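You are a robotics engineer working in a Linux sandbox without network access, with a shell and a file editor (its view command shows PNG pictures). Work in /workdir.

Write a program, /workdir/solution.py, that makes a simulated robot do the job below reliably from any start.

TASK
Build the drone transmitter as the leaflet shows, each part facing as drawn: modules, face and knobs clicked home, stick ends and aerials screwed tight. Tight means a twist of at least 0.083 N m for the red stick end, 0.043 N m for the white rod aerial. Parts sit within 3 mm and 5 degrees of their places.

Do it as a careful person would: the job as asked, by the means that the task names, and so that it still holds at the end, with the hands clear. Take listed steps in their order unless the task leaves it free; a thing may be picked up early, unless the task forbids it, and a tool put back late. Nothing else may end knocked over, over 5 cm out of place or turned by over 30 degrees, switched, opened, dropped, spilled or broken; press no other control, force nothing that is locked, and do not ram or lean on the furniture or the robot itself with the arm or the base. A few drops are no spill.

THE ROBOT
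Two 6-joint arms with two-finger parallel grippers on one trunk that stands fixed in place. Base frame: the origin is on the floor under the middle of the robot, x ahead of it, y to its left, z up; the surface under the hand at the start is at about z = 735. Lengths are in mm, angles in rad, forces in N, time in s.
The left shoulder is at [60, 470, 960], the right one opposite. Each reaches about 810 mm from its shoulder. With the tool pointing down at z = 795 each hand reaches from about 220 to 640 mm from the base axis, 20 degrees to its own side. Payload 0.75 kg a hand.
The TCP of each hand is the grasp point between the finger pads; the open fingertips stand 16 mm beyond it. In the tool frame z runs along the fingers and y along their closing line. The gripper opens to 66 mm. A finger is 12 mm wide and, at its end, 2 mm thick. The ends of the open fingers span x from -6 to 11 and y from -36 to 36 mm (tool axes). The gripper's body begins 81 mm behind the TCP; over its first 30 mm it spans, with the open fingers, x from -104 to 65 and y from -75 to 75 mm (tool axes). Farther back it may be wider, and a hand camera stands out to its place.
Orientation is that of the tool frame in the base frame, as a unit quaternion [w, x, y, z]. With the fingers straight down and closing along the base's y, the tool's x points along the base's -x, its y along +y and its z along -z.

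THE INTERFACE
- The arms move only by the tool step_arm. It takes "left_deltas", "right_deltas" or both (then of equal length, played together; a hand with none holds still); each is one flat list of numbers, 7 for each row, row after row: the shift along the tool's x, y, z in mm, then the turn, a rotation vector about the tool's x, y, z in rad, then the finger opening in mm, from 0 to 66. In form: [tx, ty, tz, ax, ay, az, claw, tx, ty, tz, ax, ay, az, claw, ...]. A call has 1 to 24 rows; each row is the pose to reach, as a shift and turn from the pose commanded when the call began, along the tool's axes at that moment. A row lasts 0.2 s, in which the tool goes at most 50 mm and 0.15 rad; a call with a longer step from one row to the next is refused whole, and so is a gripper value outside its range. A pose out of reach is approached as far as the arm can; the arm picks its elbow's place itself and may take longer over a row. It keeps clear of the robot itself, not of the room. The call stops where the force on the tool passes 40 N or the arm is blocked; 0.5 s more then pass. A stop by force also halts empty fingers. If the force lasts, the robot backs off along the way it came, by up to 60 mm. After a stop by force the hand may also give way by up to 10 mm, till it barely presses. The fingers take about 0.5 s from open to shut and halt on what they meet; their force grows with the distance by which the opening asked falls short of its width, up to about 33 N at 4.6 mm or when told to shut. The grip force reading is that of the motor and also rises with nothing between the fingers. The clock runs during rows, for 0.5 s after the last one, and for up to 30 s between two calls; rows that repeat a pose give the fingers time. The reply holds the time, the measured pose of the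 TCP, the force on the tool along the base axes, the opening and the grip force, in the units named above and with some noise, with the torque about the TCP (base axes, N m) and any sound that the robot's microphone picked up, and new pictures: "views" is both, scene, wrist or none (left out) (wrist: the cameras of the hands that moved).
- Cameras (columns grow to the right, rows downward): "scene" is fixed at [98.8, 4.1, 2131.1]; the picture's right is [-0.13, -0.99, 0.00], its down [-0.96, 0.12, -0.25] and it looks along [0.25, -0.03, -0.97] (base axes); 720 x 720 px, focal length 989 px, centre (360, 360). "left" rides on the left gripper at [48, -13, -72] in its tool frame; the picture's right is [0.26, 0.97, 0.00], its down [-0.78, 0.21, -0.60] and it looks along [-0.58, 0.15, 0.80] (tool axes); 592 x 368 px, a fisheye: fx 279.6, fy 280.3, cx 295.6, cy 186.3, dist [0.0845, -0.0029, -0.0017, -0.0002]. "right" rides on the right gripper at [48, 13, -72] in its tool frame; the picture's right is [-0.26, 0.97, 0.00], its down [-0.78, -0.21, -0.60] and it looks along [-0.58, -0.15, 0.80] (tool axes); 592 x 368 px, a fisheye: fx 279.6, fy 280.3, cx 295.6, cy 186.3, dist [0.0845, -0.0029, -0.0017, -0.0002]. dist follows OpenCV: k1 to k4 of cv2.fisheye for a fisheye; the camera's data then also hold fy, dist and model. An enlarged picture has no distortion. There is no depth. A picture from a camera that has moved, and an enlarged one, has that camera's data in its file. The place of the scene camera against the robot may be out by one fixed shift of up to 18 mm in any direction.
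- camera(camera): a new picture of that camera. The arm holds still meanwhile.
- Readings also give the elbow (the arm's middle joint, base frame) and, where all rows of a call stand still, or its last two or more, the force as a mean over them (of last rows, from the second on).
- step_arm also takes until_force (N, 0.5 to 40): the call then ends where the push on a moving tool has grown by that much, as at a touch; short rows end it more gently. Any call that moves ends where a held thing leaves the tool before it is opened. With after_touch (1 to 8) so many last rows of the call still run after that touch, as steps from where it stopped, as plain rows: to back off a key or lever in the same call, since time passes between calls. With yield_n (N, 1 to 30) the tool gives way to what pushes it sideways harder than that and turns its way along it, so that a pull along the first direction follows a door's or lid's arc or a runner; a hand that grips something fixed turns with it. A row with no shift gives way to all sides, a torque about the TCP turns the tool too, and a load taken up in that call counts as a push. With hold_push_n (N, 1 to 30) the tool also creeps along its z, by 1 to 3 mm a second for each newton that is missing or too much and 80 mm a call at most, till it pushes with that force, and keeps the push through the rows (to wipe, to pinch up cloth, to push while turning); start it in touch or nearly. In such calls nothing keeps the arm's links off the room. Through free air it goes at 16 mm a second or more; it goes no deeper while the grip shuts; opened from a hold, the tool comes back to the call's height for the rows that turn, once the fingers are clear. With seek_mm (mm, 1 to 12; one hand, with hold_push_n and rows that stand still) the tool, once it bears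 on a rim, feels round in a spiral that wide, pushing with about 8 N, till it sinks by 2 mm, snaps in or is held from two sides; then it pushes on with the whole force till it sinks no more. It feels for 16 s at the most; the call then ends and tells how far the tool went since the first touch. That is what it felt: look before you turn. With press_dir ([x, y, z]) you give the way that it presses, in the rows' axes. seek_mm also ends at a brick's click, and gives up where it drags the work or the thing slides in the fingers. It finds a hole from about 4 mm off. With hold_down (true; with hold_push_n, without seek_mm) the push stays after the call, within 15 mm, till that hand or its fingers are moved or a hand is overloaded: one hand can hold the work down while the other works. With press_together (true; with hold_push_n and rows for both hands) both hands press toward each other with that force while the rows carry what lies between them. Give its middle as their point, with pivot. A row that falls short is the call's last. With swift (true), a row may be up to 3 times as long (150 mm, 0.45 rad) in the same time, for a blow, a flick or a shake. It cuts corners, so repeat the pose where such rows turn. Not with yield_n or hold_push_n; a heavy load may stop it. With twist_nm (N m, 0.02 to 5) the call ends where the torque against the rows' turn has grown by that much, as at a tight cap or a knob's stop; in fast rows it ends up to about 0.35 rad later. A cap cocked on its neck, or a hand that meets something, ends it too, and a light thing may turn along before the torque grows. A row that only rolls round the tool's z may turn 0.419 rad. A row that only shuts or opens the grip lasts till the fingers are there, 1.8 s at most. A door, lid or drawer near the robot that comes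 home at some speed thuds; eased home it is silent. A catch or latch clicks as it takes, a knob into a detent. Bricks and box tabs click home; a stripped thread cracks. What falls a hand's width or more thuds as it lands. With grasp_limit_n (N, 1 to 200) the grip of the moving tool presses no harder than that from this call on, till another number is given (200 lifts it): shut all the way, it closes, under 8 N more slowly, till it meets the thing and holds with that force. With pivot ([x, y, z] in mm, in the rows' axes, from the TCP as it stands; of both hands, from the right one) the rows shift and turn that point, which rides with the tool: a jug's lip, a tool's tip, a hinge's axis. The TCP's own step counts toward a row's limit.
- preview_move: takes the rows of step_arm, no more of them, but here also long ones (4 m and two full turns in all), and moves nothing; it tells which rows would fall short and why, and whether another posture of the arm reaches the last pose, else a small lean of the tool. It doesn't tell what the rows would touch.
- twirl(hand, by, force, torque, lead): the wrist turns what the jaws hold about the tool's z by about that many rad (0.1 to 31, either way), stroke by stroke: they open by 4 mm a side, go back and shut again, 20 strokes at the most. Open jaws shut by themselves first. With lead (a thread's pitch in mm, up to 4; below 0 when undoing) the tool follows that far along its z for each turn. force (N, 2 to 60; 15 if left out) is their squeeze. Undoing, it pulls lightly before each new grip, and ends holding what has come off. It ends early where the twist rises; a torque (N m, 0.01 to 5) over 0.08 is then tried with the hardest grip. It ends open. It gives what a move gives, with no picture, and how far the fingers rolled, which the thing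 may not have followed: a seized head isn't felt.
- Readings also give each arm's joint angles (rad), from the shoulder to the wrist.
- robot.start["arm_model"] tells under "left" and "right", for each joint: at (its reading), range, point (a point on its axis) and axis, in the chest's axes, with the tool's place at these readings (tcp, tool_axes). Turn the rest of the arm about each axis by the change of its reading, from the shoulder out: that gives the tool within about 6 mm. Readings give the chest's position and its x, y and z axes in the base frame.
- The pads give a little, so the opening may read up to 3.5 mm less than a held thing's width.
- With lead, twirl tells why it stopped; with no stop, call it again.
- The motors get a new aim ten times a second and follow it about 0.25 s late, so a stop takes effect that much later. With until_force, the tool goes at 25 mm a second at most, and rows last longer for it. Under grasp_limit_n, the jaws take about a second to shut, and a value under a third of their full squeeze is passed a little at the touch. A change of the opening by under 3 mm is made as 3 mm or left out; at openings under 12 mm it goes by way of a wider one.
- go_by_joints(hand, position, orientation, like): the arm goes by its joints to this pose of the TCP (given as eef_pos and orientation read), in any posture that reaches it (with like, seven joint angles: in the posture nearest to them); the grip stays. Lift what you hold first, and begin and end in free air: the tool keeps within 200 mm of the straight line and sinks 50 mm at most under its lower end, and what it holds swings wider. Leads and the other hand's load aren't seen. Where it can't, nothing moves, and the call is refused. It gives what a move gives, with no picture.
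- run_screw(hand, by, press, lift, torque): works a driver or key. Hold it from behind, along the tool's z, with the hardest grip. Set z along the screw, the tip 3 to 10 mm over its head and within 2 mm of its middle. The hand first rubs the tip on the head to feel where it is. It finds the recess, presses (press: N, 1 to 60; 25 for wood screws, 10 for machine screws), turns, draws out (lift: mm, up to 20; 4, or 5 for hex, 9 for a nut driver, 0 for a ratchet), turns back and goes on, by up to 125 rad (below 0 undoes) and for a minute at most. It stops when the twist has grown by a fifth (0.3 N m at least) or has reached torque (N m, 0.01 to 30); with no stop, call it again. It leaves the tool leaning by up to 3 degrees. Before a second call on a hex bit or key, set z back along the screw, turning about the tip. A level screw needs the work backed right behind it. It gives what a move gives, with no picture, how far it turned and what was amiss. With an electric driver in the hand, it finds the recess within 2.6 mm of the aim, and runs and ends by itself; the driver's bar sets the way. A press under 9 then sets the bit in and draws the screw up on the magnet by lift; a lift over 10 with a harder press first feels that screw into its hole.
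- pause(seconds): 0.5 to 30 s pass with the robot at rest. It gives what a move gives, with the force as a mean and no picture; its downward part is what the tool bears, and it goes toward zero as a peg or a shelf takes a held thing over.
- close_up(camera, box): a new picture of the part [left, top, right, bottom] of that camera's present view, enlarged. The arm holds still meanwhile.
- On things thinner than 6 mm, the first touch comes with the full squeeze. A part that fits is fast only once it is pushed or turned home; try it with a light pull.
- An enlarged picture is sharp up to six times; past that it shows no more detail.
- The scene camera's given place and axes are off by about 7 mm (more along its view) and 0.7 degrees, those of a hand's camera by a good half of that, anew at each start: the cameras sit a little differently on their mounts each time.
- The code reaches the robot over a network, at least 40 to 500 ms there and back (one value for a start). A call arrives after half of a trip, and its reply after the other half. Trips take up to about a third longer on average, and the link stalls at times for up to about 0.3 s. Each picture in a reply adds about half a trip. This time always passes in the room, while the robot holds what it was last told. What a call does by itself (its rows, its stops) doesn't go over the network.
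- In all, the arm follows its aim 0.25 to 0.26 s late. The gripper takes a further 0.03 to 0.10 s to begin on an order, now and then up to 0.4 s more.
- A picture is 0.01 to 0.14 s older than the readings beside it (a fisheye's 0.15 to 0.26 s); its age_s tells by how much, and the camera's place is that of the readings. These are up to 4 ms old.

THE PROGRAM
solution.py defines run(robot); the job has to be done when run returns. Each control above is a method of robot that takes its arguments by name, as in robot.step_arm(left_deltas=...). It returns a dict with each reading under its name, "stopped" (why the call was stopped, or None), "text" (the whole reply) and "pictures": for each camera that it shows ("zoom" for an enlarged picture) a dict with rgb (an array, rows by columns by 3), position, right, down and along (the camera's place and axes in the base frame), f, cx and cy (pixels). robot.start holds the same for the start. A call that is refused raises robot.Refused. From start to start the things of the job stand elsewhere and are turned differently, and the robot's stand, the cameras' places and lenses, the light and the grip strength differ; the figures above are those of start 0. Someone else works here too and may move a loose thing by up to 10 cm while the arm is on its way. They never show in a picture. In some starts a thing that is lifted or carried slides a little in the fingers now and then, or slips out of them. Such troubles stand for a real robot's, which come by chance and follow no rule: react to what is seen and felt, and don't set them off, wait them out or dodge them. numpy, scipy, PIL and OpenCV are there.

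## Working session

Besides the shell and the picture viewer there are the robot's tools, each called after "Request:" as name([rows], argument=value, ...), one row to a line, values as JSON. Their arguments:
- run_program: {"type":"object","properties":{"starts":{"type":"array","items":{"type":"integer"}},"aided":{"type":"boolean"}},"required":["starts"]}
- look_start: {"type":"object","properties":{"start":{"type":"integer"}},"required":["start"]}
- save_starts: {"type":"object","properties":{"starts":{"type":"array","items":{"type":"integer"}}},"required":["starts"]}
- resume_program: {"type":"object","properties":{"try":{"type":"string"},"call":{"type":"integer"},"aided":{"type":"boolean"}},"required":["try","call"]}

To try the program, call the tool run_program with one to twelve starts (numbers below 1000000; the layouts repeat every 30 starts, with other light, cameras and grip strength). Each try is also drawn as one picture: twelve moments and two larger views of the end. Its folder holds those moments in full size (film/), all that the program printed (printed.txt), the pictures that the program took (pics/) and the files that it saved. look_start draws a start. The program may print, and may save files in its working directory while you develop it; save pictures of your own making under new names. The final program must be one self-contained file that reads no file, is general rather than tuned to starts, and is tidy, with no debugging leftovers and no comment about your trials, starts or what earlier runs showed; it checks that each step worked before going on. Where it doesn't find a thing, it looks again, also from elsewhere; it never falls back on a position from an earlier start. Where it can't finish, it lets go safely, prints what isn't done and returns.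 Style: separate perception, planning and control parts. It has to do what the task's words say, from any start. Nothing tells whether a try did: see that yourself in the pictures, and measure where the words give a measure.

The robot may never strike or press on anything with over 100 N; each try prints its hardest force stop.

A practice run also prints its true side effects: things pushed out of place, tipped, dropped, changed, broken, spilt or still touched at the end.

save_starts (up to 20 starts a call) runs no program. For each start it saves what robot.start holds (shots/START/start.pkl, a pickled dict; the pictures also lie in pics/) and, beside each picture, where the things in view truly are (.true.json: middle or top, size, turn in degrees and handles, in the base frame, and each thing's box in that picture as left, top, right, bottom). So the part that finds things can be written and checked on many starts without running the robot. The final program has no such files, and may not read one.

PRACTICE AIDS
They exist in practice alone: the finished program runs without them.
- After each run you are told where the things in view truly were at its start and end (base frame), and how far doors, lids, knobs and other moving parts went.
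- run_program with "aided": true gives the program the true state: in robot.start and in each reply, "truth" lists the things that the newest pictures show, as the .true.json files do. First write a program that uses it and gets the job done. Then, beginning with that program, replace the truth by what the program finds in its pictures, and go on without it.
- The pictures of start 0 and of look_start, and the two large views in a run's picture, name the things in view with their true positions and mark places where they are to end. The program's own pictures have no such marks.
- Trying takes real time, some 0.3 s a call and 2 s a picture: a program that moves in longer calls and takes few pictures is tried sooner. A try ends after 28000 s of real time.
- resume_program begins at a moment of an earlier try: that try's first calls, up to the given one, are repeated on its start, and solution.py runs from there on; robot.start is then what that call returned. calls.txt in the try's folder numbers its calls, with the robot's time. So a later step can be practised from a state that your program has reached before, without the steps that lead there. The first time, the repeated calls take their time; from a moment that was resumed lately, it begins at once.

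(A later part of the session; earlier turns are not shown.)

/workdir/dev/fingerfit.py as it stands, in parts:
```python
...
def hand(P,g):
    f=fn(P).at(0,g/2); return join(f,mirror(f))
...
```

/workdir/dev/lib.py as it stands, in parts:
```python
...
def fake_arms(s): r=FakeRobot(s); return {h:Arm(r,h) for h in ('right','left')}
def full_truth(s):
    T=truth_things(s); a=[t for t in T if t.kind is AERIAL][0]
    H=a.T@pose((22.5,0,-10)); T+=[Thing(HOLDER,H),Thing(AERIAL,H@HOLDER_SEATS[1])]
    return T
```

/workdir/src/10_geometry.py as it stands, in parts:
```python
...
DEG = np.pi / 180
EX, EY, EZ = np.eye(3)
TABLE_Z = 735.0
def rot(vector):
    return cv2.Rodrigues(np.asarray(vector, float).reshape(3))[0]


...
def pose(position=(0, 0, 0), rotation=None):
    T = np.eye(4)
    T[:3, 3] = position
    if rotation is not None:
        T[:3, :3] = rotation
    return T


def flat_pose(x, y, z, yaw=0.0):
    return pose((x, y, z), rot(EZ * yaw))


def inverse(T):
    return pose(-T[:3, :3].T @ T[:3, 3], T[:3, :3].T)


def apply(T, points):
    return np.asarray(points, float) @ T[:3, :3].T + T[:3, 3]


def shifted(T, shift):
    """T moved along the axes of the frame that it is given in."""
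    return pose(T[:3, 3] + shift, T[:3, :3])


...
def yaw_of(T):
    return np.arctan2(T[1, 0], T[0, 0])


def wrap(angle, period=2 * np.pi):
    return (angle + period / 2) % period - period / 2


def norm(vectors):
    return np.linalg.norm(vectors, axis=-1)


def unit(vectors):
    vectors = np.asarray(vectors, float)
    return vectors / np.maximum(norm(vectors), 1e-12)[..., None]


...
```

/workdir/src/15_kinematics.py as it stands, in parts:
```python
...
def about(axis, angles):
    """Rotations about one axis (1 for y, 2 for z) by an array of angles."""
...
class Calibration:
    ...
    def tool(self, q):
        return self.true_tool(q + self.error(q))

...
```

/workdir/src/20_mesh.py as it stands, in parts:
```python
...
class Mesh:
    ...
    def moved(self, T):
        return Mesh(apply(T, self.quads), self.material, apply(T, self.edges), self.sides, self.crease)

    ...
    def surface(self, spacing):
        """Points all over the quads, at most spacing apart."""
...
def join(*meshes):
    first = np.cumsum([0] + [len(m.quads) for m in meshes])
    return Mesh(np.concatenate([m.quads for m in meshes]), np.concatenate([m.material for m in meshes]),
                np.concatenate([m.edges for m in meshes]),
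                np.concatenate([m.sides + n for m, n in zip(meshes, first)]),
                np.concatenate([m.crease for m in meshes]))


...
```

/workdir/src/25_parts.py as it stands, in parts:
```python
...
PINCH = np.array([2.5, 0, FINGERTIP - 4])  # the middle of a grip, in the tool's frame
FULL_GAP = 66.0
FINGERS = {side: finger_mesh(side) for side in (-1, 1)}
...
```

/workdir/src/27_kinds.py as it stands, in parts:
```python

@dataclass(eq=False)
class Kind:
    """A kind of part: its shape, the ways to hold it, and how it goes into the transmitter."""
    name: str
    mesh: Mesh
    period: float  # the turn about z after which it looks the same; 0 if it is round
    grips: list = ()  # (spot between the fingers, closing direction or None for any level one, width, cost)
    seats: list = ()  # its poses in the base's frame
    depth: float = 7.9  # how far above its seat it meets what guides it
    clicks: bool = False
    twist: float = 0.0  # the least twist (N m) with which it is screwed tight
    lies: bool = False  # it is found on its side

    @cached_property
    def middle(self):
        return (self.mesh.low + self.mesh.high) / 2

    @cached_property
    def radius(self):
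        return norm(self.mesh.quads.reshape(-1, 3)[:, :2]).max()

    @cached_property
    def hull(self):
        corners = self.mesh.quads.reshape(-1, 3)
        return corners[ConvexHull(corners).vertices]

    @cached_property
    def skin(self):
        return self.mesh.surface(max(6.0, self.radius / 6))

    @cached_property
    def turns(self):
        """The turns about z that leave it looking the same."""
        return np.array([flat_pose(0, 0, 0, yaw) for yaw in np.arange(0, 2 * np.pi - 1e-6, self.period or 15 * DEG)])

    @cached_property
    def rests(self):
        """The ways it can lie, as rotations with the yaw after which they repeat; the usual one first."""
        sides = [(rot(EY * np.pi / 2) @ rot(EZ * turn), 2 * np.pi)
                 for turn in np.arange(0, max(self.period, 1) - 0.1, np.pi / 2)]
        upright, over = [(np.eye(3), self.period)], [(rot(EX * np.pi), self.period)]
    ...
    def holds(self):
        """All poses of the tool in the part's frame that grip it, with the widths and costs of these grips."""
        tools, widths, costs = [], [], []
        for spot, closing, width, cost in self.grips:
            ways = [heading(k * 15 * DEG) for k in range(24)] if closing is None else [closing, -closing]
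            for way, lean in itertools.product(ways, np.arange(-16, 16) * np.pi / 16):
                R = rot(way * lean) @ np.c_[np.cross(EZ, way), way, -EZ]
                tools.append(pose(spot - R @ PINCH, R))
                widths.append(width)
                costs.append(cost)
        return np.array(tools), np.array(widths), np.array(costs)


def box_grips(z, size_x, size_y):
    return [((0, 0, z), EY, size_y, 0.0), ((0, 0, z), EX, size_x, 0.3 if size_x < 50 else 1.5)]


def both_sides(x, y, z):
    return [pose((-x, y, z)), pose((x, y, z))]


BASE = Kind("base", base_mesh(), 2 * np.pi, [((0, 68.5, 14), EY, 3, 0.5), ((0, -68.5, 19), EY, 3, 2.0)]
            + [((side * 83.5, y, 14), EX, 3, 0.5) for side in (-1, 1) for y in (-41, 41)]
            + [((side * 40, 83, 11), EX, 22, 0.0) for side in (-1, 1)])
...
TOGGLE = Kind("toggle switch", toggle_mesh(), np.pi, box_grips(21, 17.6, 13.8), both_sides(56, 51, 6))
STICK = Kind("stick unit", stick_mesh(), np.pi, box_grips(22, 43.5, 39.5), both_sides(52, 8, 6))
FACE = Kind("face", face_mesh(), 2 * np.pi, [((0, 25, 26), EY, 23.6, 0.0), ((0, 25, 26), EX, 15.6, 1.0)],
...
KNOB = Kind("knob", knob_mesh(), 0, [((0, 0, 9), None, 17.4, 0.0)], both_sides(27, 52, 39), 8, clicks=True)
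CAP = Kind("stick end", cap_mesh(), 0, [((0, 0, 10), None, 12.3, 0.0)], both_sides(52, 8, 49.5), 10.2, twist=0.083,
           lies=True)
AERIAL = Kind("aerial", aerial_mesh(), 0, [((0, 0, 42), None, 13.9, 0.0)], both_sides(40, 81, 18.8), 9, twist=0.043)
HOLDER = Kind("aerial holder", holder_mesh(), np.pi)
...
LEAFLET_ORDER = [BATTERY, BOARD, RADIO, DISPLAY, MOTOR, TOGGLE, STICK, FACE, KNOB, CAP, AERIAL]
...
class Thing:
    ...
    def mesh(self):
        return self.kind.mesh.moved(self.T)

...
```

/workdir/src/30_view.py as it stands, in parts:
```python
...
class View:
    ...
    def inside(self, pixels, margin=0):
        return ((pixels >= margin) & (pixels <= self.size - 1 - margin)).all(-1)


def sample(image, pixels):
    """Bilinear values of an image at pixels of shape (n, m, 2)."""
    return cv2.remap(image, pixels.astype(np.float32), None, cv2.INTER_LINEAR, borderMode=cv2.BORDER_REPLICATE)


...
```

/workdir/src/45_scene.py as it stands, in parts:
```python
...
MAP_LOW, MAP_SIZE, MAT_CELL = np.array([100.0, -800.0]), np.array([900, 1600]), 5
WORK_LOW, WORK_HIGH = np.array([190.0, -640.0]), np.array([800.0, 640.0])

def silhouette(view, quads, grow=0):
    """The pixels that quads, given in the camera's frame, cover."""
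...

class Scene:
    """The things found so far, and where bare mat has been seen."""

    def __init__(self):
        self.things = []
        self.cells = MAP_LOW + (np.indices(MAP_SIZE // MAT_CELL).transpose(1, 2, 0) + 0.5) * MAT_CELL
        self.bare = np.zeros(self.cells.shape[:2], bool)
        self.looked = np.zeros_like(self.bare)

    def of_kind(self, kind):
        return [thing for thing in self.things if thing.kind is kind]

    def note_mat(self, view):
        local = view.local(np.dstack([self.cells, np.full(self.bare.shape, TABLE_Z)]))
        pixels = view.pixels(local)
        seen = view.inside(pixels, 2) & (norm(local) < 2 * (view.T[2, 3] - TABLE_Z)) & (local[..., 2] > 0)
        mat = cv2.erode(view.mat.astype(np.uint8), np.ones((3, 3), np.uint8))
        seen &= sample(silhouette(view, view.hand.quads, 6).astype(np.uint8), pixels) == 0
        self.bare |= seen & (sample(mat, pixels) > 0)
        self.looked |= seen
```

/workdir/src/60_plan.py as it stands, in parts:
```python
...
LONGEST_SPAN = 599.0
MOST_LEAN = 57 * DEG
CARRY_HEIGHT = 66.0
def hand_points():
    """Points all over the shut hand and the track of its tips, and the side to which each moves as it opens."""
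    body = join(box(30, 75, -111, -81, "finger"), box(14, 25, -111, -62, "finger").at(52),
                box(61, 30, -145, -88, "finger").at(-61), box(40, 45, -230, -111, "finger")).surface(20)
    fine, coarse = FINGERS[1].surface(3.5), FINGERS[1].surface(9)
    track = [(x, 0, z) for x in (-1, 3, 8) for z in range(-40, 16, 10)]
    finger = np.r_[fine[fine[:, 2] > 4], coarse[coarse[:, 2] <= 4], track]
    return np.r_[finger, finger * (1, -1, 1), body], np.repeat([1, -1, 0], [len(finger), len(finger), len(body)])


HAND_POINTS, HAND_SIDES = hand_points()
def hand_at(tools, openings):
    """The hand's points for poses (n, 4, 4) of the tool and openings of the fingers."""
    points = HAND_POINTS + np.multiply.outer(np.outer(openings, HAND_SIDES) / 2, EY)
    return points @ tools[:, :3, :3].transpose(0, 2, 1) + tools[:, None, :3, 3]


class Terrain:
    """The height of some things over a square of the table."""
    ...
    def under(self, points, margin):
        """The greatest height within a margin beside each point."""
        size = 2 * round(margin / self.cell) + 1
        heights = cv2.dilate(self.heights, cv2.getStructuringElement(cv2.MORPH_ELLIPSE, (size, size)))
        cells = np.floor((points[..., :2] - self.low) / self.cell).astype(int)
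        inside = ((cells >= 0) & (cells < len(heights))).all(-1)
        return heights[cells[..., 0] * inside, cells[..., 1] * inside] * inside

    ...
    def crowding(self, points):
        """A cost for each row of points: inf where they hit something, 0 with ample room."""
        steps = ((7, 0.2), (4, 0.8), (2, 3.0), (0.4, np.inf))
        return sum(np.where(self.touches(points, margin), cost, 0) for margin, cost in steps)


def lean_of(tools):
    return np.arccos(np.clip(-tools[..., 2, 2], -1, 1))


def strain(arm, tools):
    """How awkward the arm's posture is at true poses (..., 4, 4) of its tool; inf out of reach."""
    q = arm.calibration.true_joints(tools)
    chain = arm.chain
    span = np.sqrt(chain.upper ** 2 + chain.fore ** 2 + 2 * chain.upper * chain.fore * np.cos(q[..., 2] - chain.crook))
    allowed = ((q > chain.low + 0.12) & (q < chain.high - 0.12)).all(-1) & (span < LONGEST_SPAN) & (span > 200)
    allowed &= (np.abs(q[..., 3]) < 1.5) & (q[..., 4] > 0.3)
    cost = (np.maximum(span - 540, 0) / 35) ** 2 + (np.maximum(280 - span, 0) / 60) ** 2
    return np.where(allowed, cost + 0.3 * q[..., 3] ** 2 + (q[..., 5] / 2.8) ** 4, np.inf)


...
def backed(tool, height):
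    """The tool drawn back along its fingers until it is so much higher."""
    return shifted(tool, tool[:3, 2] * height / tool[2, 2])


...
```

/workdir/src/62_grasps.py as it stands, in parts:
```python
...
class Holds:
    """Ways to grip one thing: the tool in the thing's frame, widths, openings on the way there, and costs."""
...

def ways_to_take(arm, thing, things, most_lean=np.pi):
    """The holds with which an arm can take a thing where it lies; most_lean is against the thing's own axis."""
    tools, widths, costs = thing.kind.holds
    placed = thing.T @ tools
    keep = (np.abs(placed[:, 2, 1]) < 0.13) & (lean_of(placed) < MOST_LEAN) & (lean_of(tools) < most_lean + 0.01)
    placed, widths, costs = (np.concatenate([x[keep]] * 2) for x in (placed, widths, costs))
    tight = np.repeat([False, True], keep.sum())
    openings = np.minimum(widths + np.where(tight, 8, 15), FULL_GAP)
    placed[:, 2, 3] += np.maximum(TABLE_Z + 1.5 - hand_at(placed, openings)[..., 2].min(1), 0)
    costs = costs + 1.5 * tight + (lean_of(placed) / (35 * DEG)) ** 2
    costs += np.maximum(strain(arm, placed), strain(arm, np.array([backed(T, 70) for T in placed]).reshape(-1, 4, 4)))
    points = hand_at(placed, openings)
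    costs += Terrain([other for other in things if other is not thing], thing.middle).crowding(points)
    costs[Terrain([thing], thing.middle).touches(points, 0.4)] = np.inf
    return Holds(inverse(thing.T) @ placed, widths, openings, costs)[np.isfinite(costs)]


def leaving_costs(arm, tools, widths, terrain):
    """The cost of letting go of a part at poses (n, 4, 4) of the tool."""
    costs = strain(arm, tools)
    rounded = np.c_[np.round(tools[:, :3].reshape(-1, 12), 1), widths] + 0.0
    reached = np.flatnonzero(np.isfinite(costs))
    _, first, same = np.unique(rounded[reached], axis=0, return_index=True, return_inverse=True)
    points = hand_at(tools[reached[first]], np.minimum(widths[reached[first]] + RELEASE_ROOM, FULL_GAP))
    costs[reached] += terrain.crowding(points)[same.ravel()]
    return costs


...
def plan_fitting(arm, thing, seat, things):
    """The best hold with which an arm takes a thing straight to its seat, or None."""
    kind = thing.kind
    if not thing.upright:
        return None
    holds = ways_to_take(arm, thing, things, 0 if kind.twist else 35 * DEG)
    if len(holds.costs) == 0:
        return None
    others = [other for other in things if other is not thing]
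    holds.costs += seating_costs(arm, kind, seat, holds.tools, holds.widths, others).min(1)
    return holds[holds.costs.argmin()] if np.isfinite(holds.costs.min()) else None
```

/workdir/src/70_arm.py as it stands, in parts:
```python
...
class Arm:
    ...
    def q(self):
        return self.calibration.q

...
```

```bash
cd /workdir && python3 - <<'EOF'
s=open('src/60_plan.py').read()
s=s.replace("allowed = ((q > chain.low + 0.12) & (q < chain.high - 0.12)).all(-1) &","allowed = ((q > chain.low + JOINT_MARGIN) & (q < chain.high - JOINT_MARGIN)).all(-1) &")
s=s.replace("MOST_LEAN =","JOINT_MARGIN = np.array([0.1, 0.035, 0.1, 0.1, 0.1, 0.15])\nMOST_LEAN =")
s=s.replace("    return np.where(allowed, cost + 0.3 * q[..., 3] ** 2","    cost += (np.maximum(q[..., 1] - chain.high[1] + 0.15, 0) / 0.08) ** 2\n    return np.where(allowed, cost + 0.3 * q[..., 3] ** 2")
s=s.replace("fine, coarse = FINGERS[1].surface(3.5), FINGERS[1].surface(9)","fine, coarse = FINGERS[1].surface(4), FINGERS[1].surface(12)").replace('"finger")).surface(20)','"finger")).surface(30)')
s=s.replace('''    return shifted(tool, tool[:3, 2] * height / tool[2, 2])''','''    moved = tool.copy()
    moved[..., :3, 3] += tool[..., :3, 2] * height / tool[..., 2:3, 2]
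    return moved''')
open('src/60_plan.py','w').write(s)
s=open('src/27_kinds.py').read()
s=s.replace("[((0, 0, 10), None, 12.3, 0.0)], both_sides(52, 8, 49.5), 10.2, twist=0.083,\n           lies=True)","[((0, 0, 10), None, 12.3, 0.0), ((0, 0, 9), EZ, 18, 1.0)],\n           both_sides(52, 8, 49.5), 10.2, twist=0.083, lies=True)")
s=s.replace('''                R = rot(way * lean) @ np.c_[np.cross(EZ, way), way, -EZ]
''','''                along = EX if way[2] else -EZ
                R = rot(way * lean) @ np.c_[np.cross(way, along), way, along]
''')
open('src/27_kinds.py','w').write(s)
s=open('src/62_grasps.py').read()
a=s.index("def ways_to_take"); b=s.index("def leaving_costs")
s=s[:a]+'''def ways_to_take(arm, thing, things, most_lean=np.pi, skews=(0.0,)):
    """The holds with which an arm can take a thing where it lies.

    most_lean is measured against the thing's own axis; a skew turns the hand off the gripped faces.
    """
    tools, widths, costs = thing.kind.holds
    placed = thing.T @ tools
    keep = (np.abs(placed[:, 2, 1]) < 0.13) & (lean_of(placed) < MOST_LEAN) & (lean_of(tools) < most_lean + 0.01)
    index, skew, room = (x.ravel() for x in np.meshgrid(np.flatnonzero(keep), skews, (15, 8)))
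    placed, widths = placed[index], widths[index]
    pinches = placed[:, :3, :3] @ PINCH + placed[:, :3, 3]
    placed[:, :3, :3] = about(2, skew) @ placed[:, :3, :3]
    placed[:, :3, 3] = pinches - placed[:, :3, :3] @ PINCH
    openings = np.minimum((widths + 12 * np.abs(np.sin(skew))) / np.cos(skew) + room, FULL_GAP)
    costs = costs[index] + 1.5 * (room < 10) + (lean_of(placed) / (35 * DEG)) ** 2 + 12 * np.abs(skew)

    points = hand_at(placed, openings)
    lifts = (TABLE_Z + np.maximum(Terrain([thing], thing.middle).under(points, 0) + 1, 1.5) - points[..., 2]).max(1)
    costs[lifts > 3.5] = np.inf
    placed[:, 2, 3] += np.maximum(lifts, 0)
    costs += np.maximum(strain(arm, placed), strain(arm, backed(placed, 70)))
    costs += Terrain([other for other in things if other is not thing], thing.middle).crowding(hand_at(placed, openings))
    return Holds(inverse(thing.T) @ placed, widths, openings, costs)[np.isfinite(costs)]


'''+s[b:]
open('src/62_grasps.py','w').write(s)
EOF
cat > /tmp/h.py <<'EOF'
exec(open('/workdir/dev/lib.py').read())
print(len(HAND_POINTS))
for s in range(20):
    A=fake_arms(s); T=full_truth(s); out=[]; t0=time.time()
    for t in T:
        if t.kind is HOLDER: continue
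        def C(T,**k):
            c=[ways_to_take(a,t,T,**k) for a in A.values()]; return min(h.costs.min() if len(h.costs) else np.inf for h in c)
        c=C(T)
        if c>3: sk=np.array([-30,-15,15,30])*DEG; out.append('%s(%d,%d) %.1f skew %.1f alone %.1f'%(t.kind.name,*t.T[:2,3],c,C(T,skews=sk),C([t],skews=np.r_[sk,0])))
    print(s,round(time.time()-t0,1),out)
EOF
python3 /tmp/h.py
```

```text
608
0 1.3 []
1 1.3 ['stick unit(614,57) inf skew 5.8 alone 5.8']
2 1.1 []
3 1.1 []
4 1.1 []
5 1.2 []
6 1.4 ['toggle switch(565,4) 4.1 skew 5.2 alone 4.1']
7 1.2 []
8 1.2 []
9 1.3 ['radio module(620,124) 6.7 skew 6.1 alone 1.0']
10 1.6 ['stick unit(648,-30) inf skew inf alone inf', 'display module(678,186) inf skew 5.6 alone 5.6']
11 1.2 []
12 1.6 ['battery(607,-58) 3.3 skew 6.4 alone 3.3', 'display module(692,221) inf skew 6.9 alone 4.8']
13 1.4 ['display module(628,-55) 6.9 skew inf alone 2.9']
14 1.1 []
15 1.4 ['stick end(626,-49) inf skew 13.8 alone 8.6']
16 1.1 []
17 1.1 []
18 1.2 []
19 1.3 ['stick unit(620,68) 3.6 skew 5.1 alone 3.5']
```

```bash
cd /workdir && python3 - <<'EOF'
s=open('src/27_kinds.py').read()
s=s.replace('''box_grips(22, 43.5, 39.5), both''','''box_grips(22, 43.5, 39.5) + [((0, 0, 51), None, 4, ROUGH)],
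             both''').replace("((0, 0, 9), EZ, 18, 1.0)","((0, 0, 9), EZ, 18, ROUGH)")
s=s.replace('''def box_grips(''','''ROUGH = 2.5  # the cost of a grip that is only good for moving a thing about


def box_grips(''')
open('src/27_kinds.py','w').write(s)

s=open('src/62_grasps.py').read()
s=s.replace('''def ways_to_take(arm, thing, things, most_lean=np.pi, skews=(0.0,)):
    """The holds with which an arm can take a thing where it lies.

    most_lean is measured against the thing's own axis; a skew turns the hand off the gripped faces.
    """''','''def ways_to_take(arm, thing, things, most_lean=None, skews=(0.0,)):
    """The holds with which an arm can take a thing where it lies, the best first.

    With most_lean they are exact ones that lean no more; a skew turns the hand off the gripped faces.
    """''')
s=s.replace('''(lean_of(placed) < MOST_LEAN) & (lean_of(tools) < most_lean + 0.01)
''','''(lean_of(placed) < MOST_LEAN)
    if most_lean is not None:
        keep &= (lean_of(tools) < most_lean + 0.01) & (costs < ROUGH)
''')
s=s.replace("widths, openings, costs)[np.isfinite(costs)]","widths, openings, costs)[np.argsort(costs)[:np.isfinite(costs).sum()]]")
s=s.replace("0 if kind.twist else 35 * DEG)","0 if kind.twist else 46 * DEG)")
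s+='''

@dataclass
class Move:
    """An arm is to take a thing with a hold and leave it at a pose."""
    cost: float
    arm: object
    thing: Thing
    hold: Holds
    goal: np.ndarray


def any_ways_to_take(arm, thing, things):
    holds = ways_to_take(arm, thing, things)
    if len(holds.costs) and holds.costs[0] < 4:
        return holds
    return ways_to_take(arm, thing, things, skews=np.arange(-30, 31, 15) * DEG)


def free_spots(scene, thing, things, shoulder):
    """Places with room for a thing, and what they cost the arm at a shoulder that has to take it from there."""
    spots, room = scene.cells[::4, ::4].reshape(-1, 2), scene.room(things)[::4, ::4].ravel() - thing.kind.radius
    distance = norm(spots - shoulder[:2])
    costs = np.minimum((np.maximum(distance - 520, 0) / 35) ** 2, 6 + distance / 200)
    costs += (np.maximum(330 - distance, 0) / 50) ** 2 + (22 / np.maximum(room, 1)) ** 2
    costs += norm(spots - thing.middle[:2]) / 400
    return spots[room > 12], costs[room > 12]


def plan_ferry(arms, fitter, thing, scene, keep_free=()):
    """The best move that brings a thing nearer to standing upright within easy reach of the fitting arm."""
    kind, moves = thing.kind, []
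    others = [other for other in scene.things if other is not thing]
    all_spots, all_costs = free_spots(scene, thing, others + list(keep_free), fitter.chain.shoulder)
    for arm in arms:
        holds = any_ways_to_take(arm, thing, scene.things)
        beyond = np.maximum(norm(all_spots - arm.chain.shoulder[:2]) - 600, 0)
        chosen = np.argsort(all_costs + (beyond / 60) ** 2)[:30]
        spots, spot_costs = all_spots[chosen], all_costs[chosen]
        for rest, _ in kind.rests:
            resting = kind.resting(np.zeros(3), rest)
            tools = resting @ holds.tools
            fits = (np.abs(tools[:, 2, 1]) < 0.13) & (lean_of(tools) < MOST_LEAN)
            fits[fits] = hand_at(tools[fits], holds.widths[fits])[..., 2].min(1) > TABLE_Z + 1
            usable = holds[np.flatnonzero(fits)[:24]]
            if len(usable.costs) == 0 or len(spots) == 0:
                continue
            goals = np.array([flat_pose(*spot, 0, k * np.pi / 6) @ resting for spot in spots for k in range(12)])
            outward = unit(goals[:, :2, 3] - fitter.chain.shoulder[:2])
            goal_costs = np.repeat(spot_costs, 12) + 9 * (1 - rest[2, 2]) + 2 * (goals[:, :2, 2] * outward).sum(1)
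            tools = goals[:, None] @ usable.tools
            costs = goal_costs[:, None] + usable.costs + np.maximum(strain(arm, tools), strain(arm, backed(tools, 70)))
            costs += 0.3 * (1 - (tools[..., :3, 0] * (thing.T @ usable.tools)[:, :3, 0]).sum(-1))
            for g in np.argsort(costs.min(1))[:12]:
                h = costs[g].argmin()
                points = hand_at(tools[g, h][None], [usable.openings[h]])
                cost = costs[g, h] + Terrain(others, goals[g, :3, 3], cell=2.0).crowding(points)[0]
                moves.append(Move(cost, arm, thing, usable[h], goals[g]))
    return min((move for move in moves if np.isfinite(move.cost)), key=lambda move: move.cost, default=None)


def in_the_way(arms, thing, things):
    """A loose neighbour without which a thing could be taken, or None."""
    for other in sorted(things, key=lambda other: norm(other.middle - thing.middle))[1:5]:
        rest = [each for each in things if each is not other]
        if other.kind in LEAFLET_ORDER and any(len(any_ways_to_take(arm, thing, rest).costs) for arm in arms):
            return other
    return None


BASE_CORNERS = np.array([(-85, -70, 0), (85, -70, 0), (85, 70, 0), (51, 91, 0), (-51, 91, 0), (-85, 70, 0)])
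SEAT_POINTS = np.array([seat[:3, 3] for kind in LEAFLET_ORDER for seat in kind.seats])


def slide(start, goals, fraction):
    """Poses on the way along the table from a start to goals (..., 4, 4)."""
    turns = wrap(np.arctan2(goals[..., 1, 0], goals[..., 0, 0]) - yaw_of(start))
    between = goals.copy()
    between[..., :3, :3] = about(2, yaw_of(start) + fraction * turns)
    between[..., :3, 3] = start[:3, 3] + fraction * (goals[..., :3, 3] - start[:3, 3])
    return between


def gaps_to_base(sites, thing):
    """The distance of a thing from the base's outline at each of many sites."""
    kind = thing.kind
    points = apply(thing.T, kind.hull[::1 + len(kind.hull) // 24])[:, :2] if kind.radius > 35 else thing.middle[None, :2]
    local = (points - sites[:, None, :2, 3]) @ sites[:, :2, :2]
    body, lugs = (norm(np.maximum(np.abs(local - middle) - half, 0)).min(1)
                  for middle, half in (((0, 0), (63, 48)), ((0, 40), (29, 29))))
    return np.minimum(body, lugs) - 22 - (0 if kind.radius > 35 else kind.radius)


def site_costs(sites, scene, shoulder):
    """How badly the base stands at each site for the fitting arm."""
    seats, corners = (points @ sites[:, :3, :3].transpose(0, 2, 1) + sites[:, None, :3, 3]
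                      for points in (SEAT_POINTS, BASE_CORNERS))
    distances = norm(seats[..., :2] - shoulder[:2])
    costs = np.maximum(distances.max(1) - 525, 0) / 7 + np.maximum(distances.max(1) - 570, 0) / 2
    costs += np.maximum(290 - distances.min(1), 0) / 10 + np.maximum(sites[:, 1, 3] + 170, 0) / 40
    return costs + 50 * (scene.at(scene.room([]), corners) < 14).any(1)


def plan_site(arms, fitter, scene):
    """A slide of the base to a better site and the things that have to make way for it, or None."""
    base = scene.base
    others = [thing for thing in scene.things if thing is not base]
    sites = np.array([base.T] + [flat_pose(x, y, TABLE_Z, yaw_of(base.T) + k * 15 * DEG)
                                 for x in range(300, 560, 15) for y in range(-360, 30, 15) for k in range(-4, 5)])
    costs = site_costs(sites, scene, fitter.chain.shoulder)
    way = [slide(base.T, sites, fraction) for fraction in np.linspace(0.1, 1, 8)]
    blocks = []
    for thing in others:
        gaps = np.array([gaps_to_base(step, thing) for step in way])
        present = gaps_to_base(sites[:1], thing)[0]
        blocks.append((gaps.min(0) < min(10, present - 2)) | (gaps[-1] < min(16, present - 2)))
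        costs += blocks[-1] * (1.5 if thing.kind.radius < 45 and thing.kind is not AERIAL else np.inf)
        costs += np.maximum(45 - gaps[-1], 0) / 12 * (thing.kind is AERIAL)
    costs[1:] += 2 + norm(sites[1:, :3, 3] - base.T[:3, 3]) / 150 + 0.7 * norm(sites[1:, :3, 0] - base.T[:3, 0])
    best = Move(costs[0], None, base, None, base.T), []
    holds = {arm: ways_to_take(arm, base, [base]) for arm in arms}
    for k in np.argsort(costs)[:400]:
        if costs[k] >= best[0].cost:
            break
        blockers = [thing for thing, block in zip(others, blocks) if block[k]]
        staying = [thing for thing in others if thing not in blockers]
        for arm in arms:
            tools = np.array([base.T] + [step[k] for step in way[1::2]])[:, None] @ holds[arm].tools
            totals = costs[k] + 0.4 * (holds[arm].costs + strain(arm, tools).max(0, initial=0))
            if len(totals) and totals.min() < best[0].cost:
                chosen = np.argsort(totals)[:8]
                terrain = Terrain(staying, (base.middle + sites[k, :3, 3]) / 2, 400, 2.0)
                points = np.concatenate([hand_at(step[chosen], holds[arm].openings[chosen]) for step in tools], 1)
                totals = totals[chosen] + terrain.crowding(points)
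                if totals.min() < best[0].cost:
                    best = Move(totals.min(), arm, base, holds[arm][chosen[totals.argmin()]], sites[k]), blockers
    return best if best[0].arm else None
'''
open('src/62_grasps.py','w').write(s)

s=open('src/45_scene.py').read()
a=s.index("class Scene:")
s=s[:a]+'''class Scene:
    """The things found so far, which of them are fitted, and where bare mat has been seen."""

    def __init__(self):
        self.things = []
        self.seats = {}  # the pose of each fitted thing in the base's frame
        self.cells = MAP_LOW + (np.indices(MAP_SIZE // MAT_CELL).transpose(1, 2, 0) + 0.5) * MAT_CELL
        self.bare = np.zeros(self.cells.shape[:2], bool)

    def loose(self, kind):
        return [thing for thing in self.things if thing.kind is kind and thing not in self.seats]

    @property
    def base(self):
        return self.loose(BASE)[0]

    def assembly(self, without=None):
        """The base with all that is fitted, as one shape."""
        return join(BASE.mesh, *[thing.kind.mesh.moved(seat) for thing, seat in self.seats.items()
                                 if thing is not without])

    def set_base(self, T):
        self.base.T = T
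        for thing, seat in self.seats.items():
            thing.T = T @ seat

    def around(self, point, reach, without=()):
        """The shapes of the things near a point."""
        return [thing.mesh for thing in self.things
                if thing not in without and norm((thing.middle - point)[:2]) < reach + thing.kind.radius]

    def note_mat(self, view):
        local = view.local(np.dstack([self.cells, np.full(self.bare.shape, TABLE_Z)]))
        pixels = view.pixels(local)
        seen = view.inside(pixels, 2) & (norm(local) < 2 * (view.T[2, 3] - TABLE_Z)) & (local[..., 2] > 0)
        mat = cv2.erode((view.mat & ~silhouette(view, view.hand.quads, 6)).astype(np.uint8), np.ones((3, 3), np.uint8))
        self.bare |= seen & (sample(mat, pixels) > 0)

    def at(self, grid, points):
        """The values of a map at points."""
        cells = np.clip((points[..., :2] - MAP_LOW) // MAT_CELL, 0, np.array(grid.shape) - 1).astype(int)
        return grid[cells[..., 0], cells[..., 1]]

    def room(self, things):
        """A map of the distance to the nearest of some things or to the edge of the mat."""
        bare = cv2.morphologyEx(self.bare.astype(np.uint8), cv2.MORPH_OPEN, np.ones((5, 5), np.uint8))
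        _, labels, stats, _ = cv2.connectedComponentsWithStats(bare)
        free = np.zeros_like(bare)
        largest = 1 + stats[1:, cv2.CC_STAT_AREA].argmax()
        cv2.fillConvexPoly(free, cv2.convexHull(cv2.findNonZero((labels == largest).astype(np.uint8))), 1)
        free[self.cells[..., 0] > LEAFLET_X] = 0
        for thing in things:
            cells = (apply(thing.T, thing.kind.hull)[:, :2] - MAP_LOW) // MAT_CELL
            cv2.fillConvexPoly(free, cv2.convexHull(cells[:, ::-1].astype(np.int32)), 0)
        return cv2.distanceTransform(free, cv2.DIST_L2, 5) * MAT_CELL
'''
s=s.replace("WORK_LOW, WORK_HIGH =","LEAFLET_X = 660.0  # nothing is put down beyond this, where the leaflet stands\nWORK_LOW, WORK_HIGH =")
open('src/45_scene.py','w').write(s)
EOF
cat >> dev/lib.py <<'EOF'
def fake_scene(s):
    sc=Scene(); sc.things=full_truth(s); sc.bare=(sc.cells[...,0]>min(t.middle[0] for t in sc.things)-35)&(abs(sc.cells[...,1])<650)&(sc.cells[...,0]<800); return sc
def plan_view(things,extra=(),size=400):
    im=np.full((size,size*3//2,3),255,np.uint8); k=size/700
    def px(p): return np.c_[size*.75-p[:,1]*k,(850-p[:,0])*k].astype(np.int32)
    for t,c in [(t,(90,90,90)) for t in things]+list(extra): cv2.polylines(im,[cv2.convexHull(px(apply(t.T,t.kind.hull)))],True,c,1,cv2.LINE_AA)
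    return im
EOF
cat > /tmp/h.py <<'EOF'
exec(open('/workdir/dev/lib.py').read())
for s in range(20):
    A=fake_arms(s); sc=fake_scene(s); arms=list(A.values()); R=A['right']; t0=time.time(); out=[]; nf=0
    for it in range(12):
        p=plan_site(arms,R,sc)
        if p is None: break
        m,bl=p
        if bl:
            ph=[Thing(BASE,slide(sc.base.T,m.goal,f)) for f in np.linspace(0,1,5)]
            for b in bl:
                f=plan_ferry(arms,R,b,sc,ph); out.append('clear %s %s'%(b.kind.name,f and (f.arm.side[0],round(f.cost,1)))); nf+=1
                if f: b.T=f.goal
        out.append('BASE %s %s->%s %d c%.1f'%(m.arm.side,sc.base.T[:2,3].round(),m.goal[:2,3],wrap(yaw_of(m.goal)-yaw_of(sc.base.T))/DEG,m.cost)); sc.set_base(m.goal)
    out.append('maxd %d'%norm(apply(sc.base.T,SEAT_POINTS)[:,:2]-R.chain.shoulder[:2]).max())
    for kind in LEAFLET_ORDER:
        for seat in kind.seats:
            L=sc.loose(kind)
            if not L: continue
            t=min(L,key=lambda t:norm(t.middle-R.chain.shoulder))
            for it in range(4):
                h=plan_fitting(R,t,sc.base.T@seat,sc.things)
                if h is not None and (h.costs<4.5 or it>0):
                    if h.costs>4.5: out.append('%s fit %.1f'%(kind.name,h.costs))
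                    break
                f=plan_ferry(arms,R,t,sc)
                if f is None:
                    out.append('%s NO FERRY (%s) blocked by %s'%(kind.name,h and round(h.costs,1),getattr(getattr(in_the_way(arms,t,sc.things),'kind',0),'name',None))); break
                nf+=1
                if f.cost>8 or it>0: out.append('%s ferry%d %s %.1f'%(kind.name,it,f.arm.side[0],f.cost))
                t.T=f.goal
            sc.seats[t]=seat; sc.set_base(sc.base.T)
    print(s,round(time.time()-t0,1),'ferries',nf,'; '.join(out),flush=True)
EOF
python3 /tmp/h.py
```

```text
0 10.0 ferries 25 maxd 722; board ferry1 r 0.7; board ferry2 r 0.3; board ferry3 r 0.3; radio module fit 6.5; display module ferry1 r 0.9; toggle switch fit 5.7; toggle switch ferry1 r 0.5; toggle switch ferry2 r 0.1; toggle switch ferry3 r 0.1; stick unit fit 7.0; stick unit fit 10.3; face fit 6.1; knob fit 6.4; stick end NO FERRY (None) blocked by aerial; stick end NO FERRY (None) blocked by motor; aerial ferry1 r 0.1; aerial ferry2 r 0.1; aerial ferry3 r 0.1; aerial ferry1 r 0.1; aerial ferry2 r 0.1; aerial ferry3 r 0.1
1 6.4 ferries 11 maxd 633; board ferry0 l 10.3; board ferry1 r 7.7; stick unit fit 7.0; stick end NO FERRY (None) blocked by toggle switch; stick end NO FERRY (None) blocked by knob; aerial ferry1 r 0.1; aerial ferry2 r 0.1; aerial ferry3 r 0.1
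2 12.4 ferries 36 maxd 774; battery ferry1 r 0.7; battery ferry2 r 0.2; battery ferry3 r 0.2; board ferry1 r 0.9; board fit 12.7; radio module fit 11.0; display module fit 18.3; motor ferry1 r 0.3; motor ferry2 r 0.3; motor ferry3 r 0.3; motor fit 8.2; toggle switch ferry1 l 0.3; toggle switch ferry2 l 0.3; toggle switch ferry3 l 0.3; toggle switch fit 4.6; stick unit ferry1 l 0.7; stick unit ferry2 l 0.7; stick unit ferry3 l 0.7; stick unit fit 6.6; face ferry1 r 0.4; face ferry2 r 0.4; face ferry3 r 0.4; knob fit 10.7; stick end NO FERRY (None) blocked by stick end; stick end NO FERRY (None) blocked by toggle switch; aerial ferry1 r 0.1; aerial ferry2 r 0.1; aerial ferry3 r 0.1; aerial ferry1 r 0.1; aerial ferry2 r 0.1; aerial ferry3 r 0.1
3 16.8 ferries 56 maxd 858; battery ferry1 r 1.0; battery ferry2 r 0.2; battery ferry3 r 0.2; board ferry1 r 1.0; board ferry2 r 0.2; board ferry3 r 0.2; radio module ferry1 r 0.5; radio module ferry2 r 0.4; radio module ferry3 r 0.4; display module ferry1 r 0.6; display module ferry2 r 0.5; display module ferry3 r 0.5; motor ferry1 r 0.3; motor ferry2 r 0.2; motor ferry3 r 0.2; motor ferry1 r 0.5; motor ferry2 r 0.2; motor ferry3 r 0.2; toggle switch ferry1 r 0.7; toggle switch ferry2 r 0.3; toggle switch ferry3 r 0.3; toggle switch ferry1 r 0.7; toggle switch ferry2 r 0.3; toggle switch ferry3 r 0.3; stick unit ferry1 r 0.9; stick unit ferry2 r 0.8; stick unit ferry3 r 0.8; stick unit ferry1 r 0.7; stick unit ferry2 r 0.7; stick unit ferry3 r 0.7; face ferry1 r 0.2; face ferry2 r 0.2; face ferry3 r 0.2; knob ferry1 r 0.1; knob ferry2 r 0.1; knob ferry3 r 0.1; stick end NO FERRY (None) blocked by stick end; stick end NO FERRY (None) blocked by aerial; aerial ferry1 r 0.1; aerial ferry2 r 0.1; aerial ferry3 r 0.1; aerial ferry1 r 0.1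; aerial ferry2 r 0.1; aerial ferry3 r 0.1
4 7.3 ferries 15 maxd 649; stick end NO FERRY (None) blocked by aerial; stick end NO FERRY (None) blocked by motor; aerial ferry1 r 0.1; aerial ferry2 r 0.1; aerial ferry3 r 0.1; aerial ferry1 r 0.1; aerial ferry2 r 0.1; aerial ferry3 r 0.1
5 4.1 ferries 8 maxd 612; stick end NO FERRY (None) blocked by motor; stick end NO FERRY (None) blocked by motor
6 4.5 ferries 8 maxd 617; stick end NO FERRY (None) blocked by stick end; stick end NO FERRY (None) blocked by toggle switch
7 7.0 ferries 12 maxd 649; toggle switch fit 5.6; stick end NO FERRY (None) blocked by aerial; stick end NO FERRY (None) blocked by motor; aerial ferry1 r 0.1; aerial ferry2 r 0.1; aerial ferry3 r 0.1
8 8.4 ferries 18 maxd 701; battery ferry1 l 0.4; battery ferry2 l 0.4; battery ferry3 l 0.4; board fit 5.2; display module fit 4.5; motor fit 14.4; toggle switch fit 5.4; stick unit fit 10.1; stick unit fit 5.5; stick end NO FERRY (None) blocked by aerial; stick end NO FERRY (None) blocked by aerial; aerial ferry1 r 0.1; aerial ferry2 r 0.1; aerial ferry3 r 0.1
9 7.0 ferries 13 maxd 649; toggle switch fit 5.3; stick end NO FERRY (None) blocked by aerial; stick end NO FERRY (None) blocked by toggle switch; aerial ferry1 r 0.1; aerial ferry2 r 0.1; aerial ferry3 r 0.1
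10 9.8 ferries 22 maxd 719; board fit 7.5; radio module fit 10.0; display module fit 4.6; toggle switch ferry1 r 0.2; toggle switch ferry2 r 0.1; toggle switch ferry3 r 0.1; stick unit fit 15.5; stick unit ferry0 r 9.6; face fit 7.4; knob fit 8.1; stick end NO FERRY (None) blocked by aerial; stick end NO FERRY (None) blocked by motor; aerial ferry1 r 0.1; aerial ferry2 r 0.1; aerial ferry3 r 0.1; aerial ferry1 r 0.1; aerial ferry2 r 0.1; aerial ferry3 r 0.1
11 14.1 ferries 35 maxd 761; battery ferry1 r 1.4; battery ferry2 r 0.1; battery ferry3 r 0.1; board ferry0 l 9.2; board ferry1 r 1.8; board ferry2 r 0.2; board ferry3 r 0.2; radio module ferry1 r 1.3; radio module ferry2 r 0.5; radio module ferry3 r 0.4; display module fit 11.4; motor fit 14.2; toggle switch fit 12.2; toggle switch ferry1 r 1.1; toggle switch ferry2 r 0.3; toggle switch ferry3 r 0.3; stick unit fit 9.4; stick unit ferry1 r 1.7; stick unit ferry2 r 0.1; stick unit ferry3 r 0.1; face fit 16.0; knob fit 9.1; stick end NO FERRY (None) blocked by aerial; stick end NO FERRY (None) blocked by toggle switch; aerial ferry1 r 0.1; aerial ferry2 r 0.1; aerial ferry3 r 0.1; aerial ferry1 r 0.1; aerial ferry2 r 0.1; aerial ferry3 r 0.1
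12 3.9 ferries 9 maxd 597; display module ferry0 l 9.0; stick end NO FERRY (None) blocked by motor; stick end NO FERRY (None) blocked by toggle switch
13 6.1 ferries 11 maxd 617; display module ferry0 r 8.8; stick end NO FERRY (None) blocked by motor; stick end NO FERRY (None) blocked by battery; aerial ferry1 r 0.1; aerial ferry2 r 0.1; aerial ferry3 r 0.1
14 7.3 ferries 14 maxd 639; board ferry0 l 10.1; board ferry1 l 10.1; board ferry2 l 10.1; board ferry3 l 10.1; toggle switch fit 5.0; stick unit NO FERRY (11.1) blocked by toggle switch; stick end NO FERRY (None) blocked by motor; stick end NO FERRY (None) blocked by battery; aerial ferry1 r 0.1; aerial ferry2 r 0.1; aerial ferry3 r 0.1
15 12.3 ferries 26 maxd 734; battery fit 6.5; board fit 7.6; radio module fit 14.9; display module fit 6.8; motor fit 6.2; toggle switch ferry1 l 0.2; toggle switch ferry2 l 0.2; toggle switch ferry3 l 0.2; toggle switch fit 6.4; stick unit ferry1 l 0.3; stick unit ferry2 l 0.3; stick unit ferry3 l 0.3; face fit 12.0; knob fit 10.4; stick end NO FERRY (None) blocked by motor; stick end NO FERRY (None) blocked by toggle switch; aerial ferry1 r 0.1; aerial ferry2 r 0.1; aerial ferry3 r 0.1; aerial ferry1 r 0.1; aerial ferry2 r 0.1; aerial ferry3 r 0.1
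16 4.6 ferries 10 maxd 596; board ferry0 l 9.6; stick end NO FERRY (None) blocked by battery; stick end NO FERRY (None) blocked by toggle switch
17 8.1 ferries 17 maxd 709; battery ferry1 r 0.2; battery ferry2 r 0.1; battery ferry3 r 0.1; board fit 5.0; motor fit 17.7; toggle switch fit 8.6; stick unit fit 9.1; stick end NO FERRY (None) blocked by aerial; stick end NO FERRY (None) blocked by toggle switch; aerial ferry1 r 0.1; aerial ferry2 r 0.1; aerial ferry3 r 0.1
18 14.5 ferries 40 maxd 771; battery ferry1 r 0.3; battery ferry2 r 0.3; battery ferry3 r 0.3; board ferry1 l 0.6; board ferry2 l 0.6; board ferry3 l 0.6; radio module fit 11.7; display module ferry1 r 0.2; display module ferry2 r 0.2; display module ferry3 r 0.2; motor fit 8.5; motor ferry1 r 0.1; motor ferry2 r 0.1; motor ferry3 r 0.1; toggle switch fit 4.7; toggle switch ferry1 r 0.1; toggle switch ferry2 r 0.1; toggle switch ferry3 r 0.1; stick unit fit 8.5; stick unit ferry1 r 0.3; stick unit ferry2 r 0.2; stick unit ferry3 r 0.2; face ferry1 r 0.2; face ferry2 r 0.2; face ferry3 r 0.2; stick end NO FERRY (None) blocked by aerial; stick end NO FERRY (None) blocked by toggle switch; aerial ferry1 r 0.1; aerial ferry2 r 0.1; aerial ferry3 r 0.1; aerial ferry1 r 0.1; aerial ferry2 r 0.1; aerial ferry3 r 0.1
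19 8.7 ferries 17 maxd 648; toggle switch fit 4.7; stick end NO FERRY (None) blocked by motor; stick end NO FERRY (None) blocked by toggle switch; aerial ferry1 r 0.1; aerial ferry2 r 0.1; aerial ferry3 r 0.1; aerial ferry1 r 0.1; aerial ferry2 r 0.1; aerial ferry3 r 0.1/workdir/src/62_grasps.py:194: RuntimeWarning: invalid value encountered in multiply
  costs += blocks[-1] * (1.5 if thing.kind.radius < 45 and thing.kind is not AERIAL else np.inf)
```

```bash
cd /workdir; ls; wc -l src/*.py
```

```text
dev
pics
runs
shots
solution.py
src
start0
   16 src/00_head.py
   83 src/10_geometry.py
  165 src/15_kinematics.py
  136 src/20_mesh.py
  128 src/25_parts.py
  120 src/27_kinds.py
   95 src/30_view.py
   80 src/35_grid.py
  165 src/40_fit.py
   73 src/42_colours.py
  111 src/45_scene.py
   43 src/47_identify.py
  117 src/60_plan.py
  214 src/62_grasps.py
  153 src/70_arm.py
 1699 total
```

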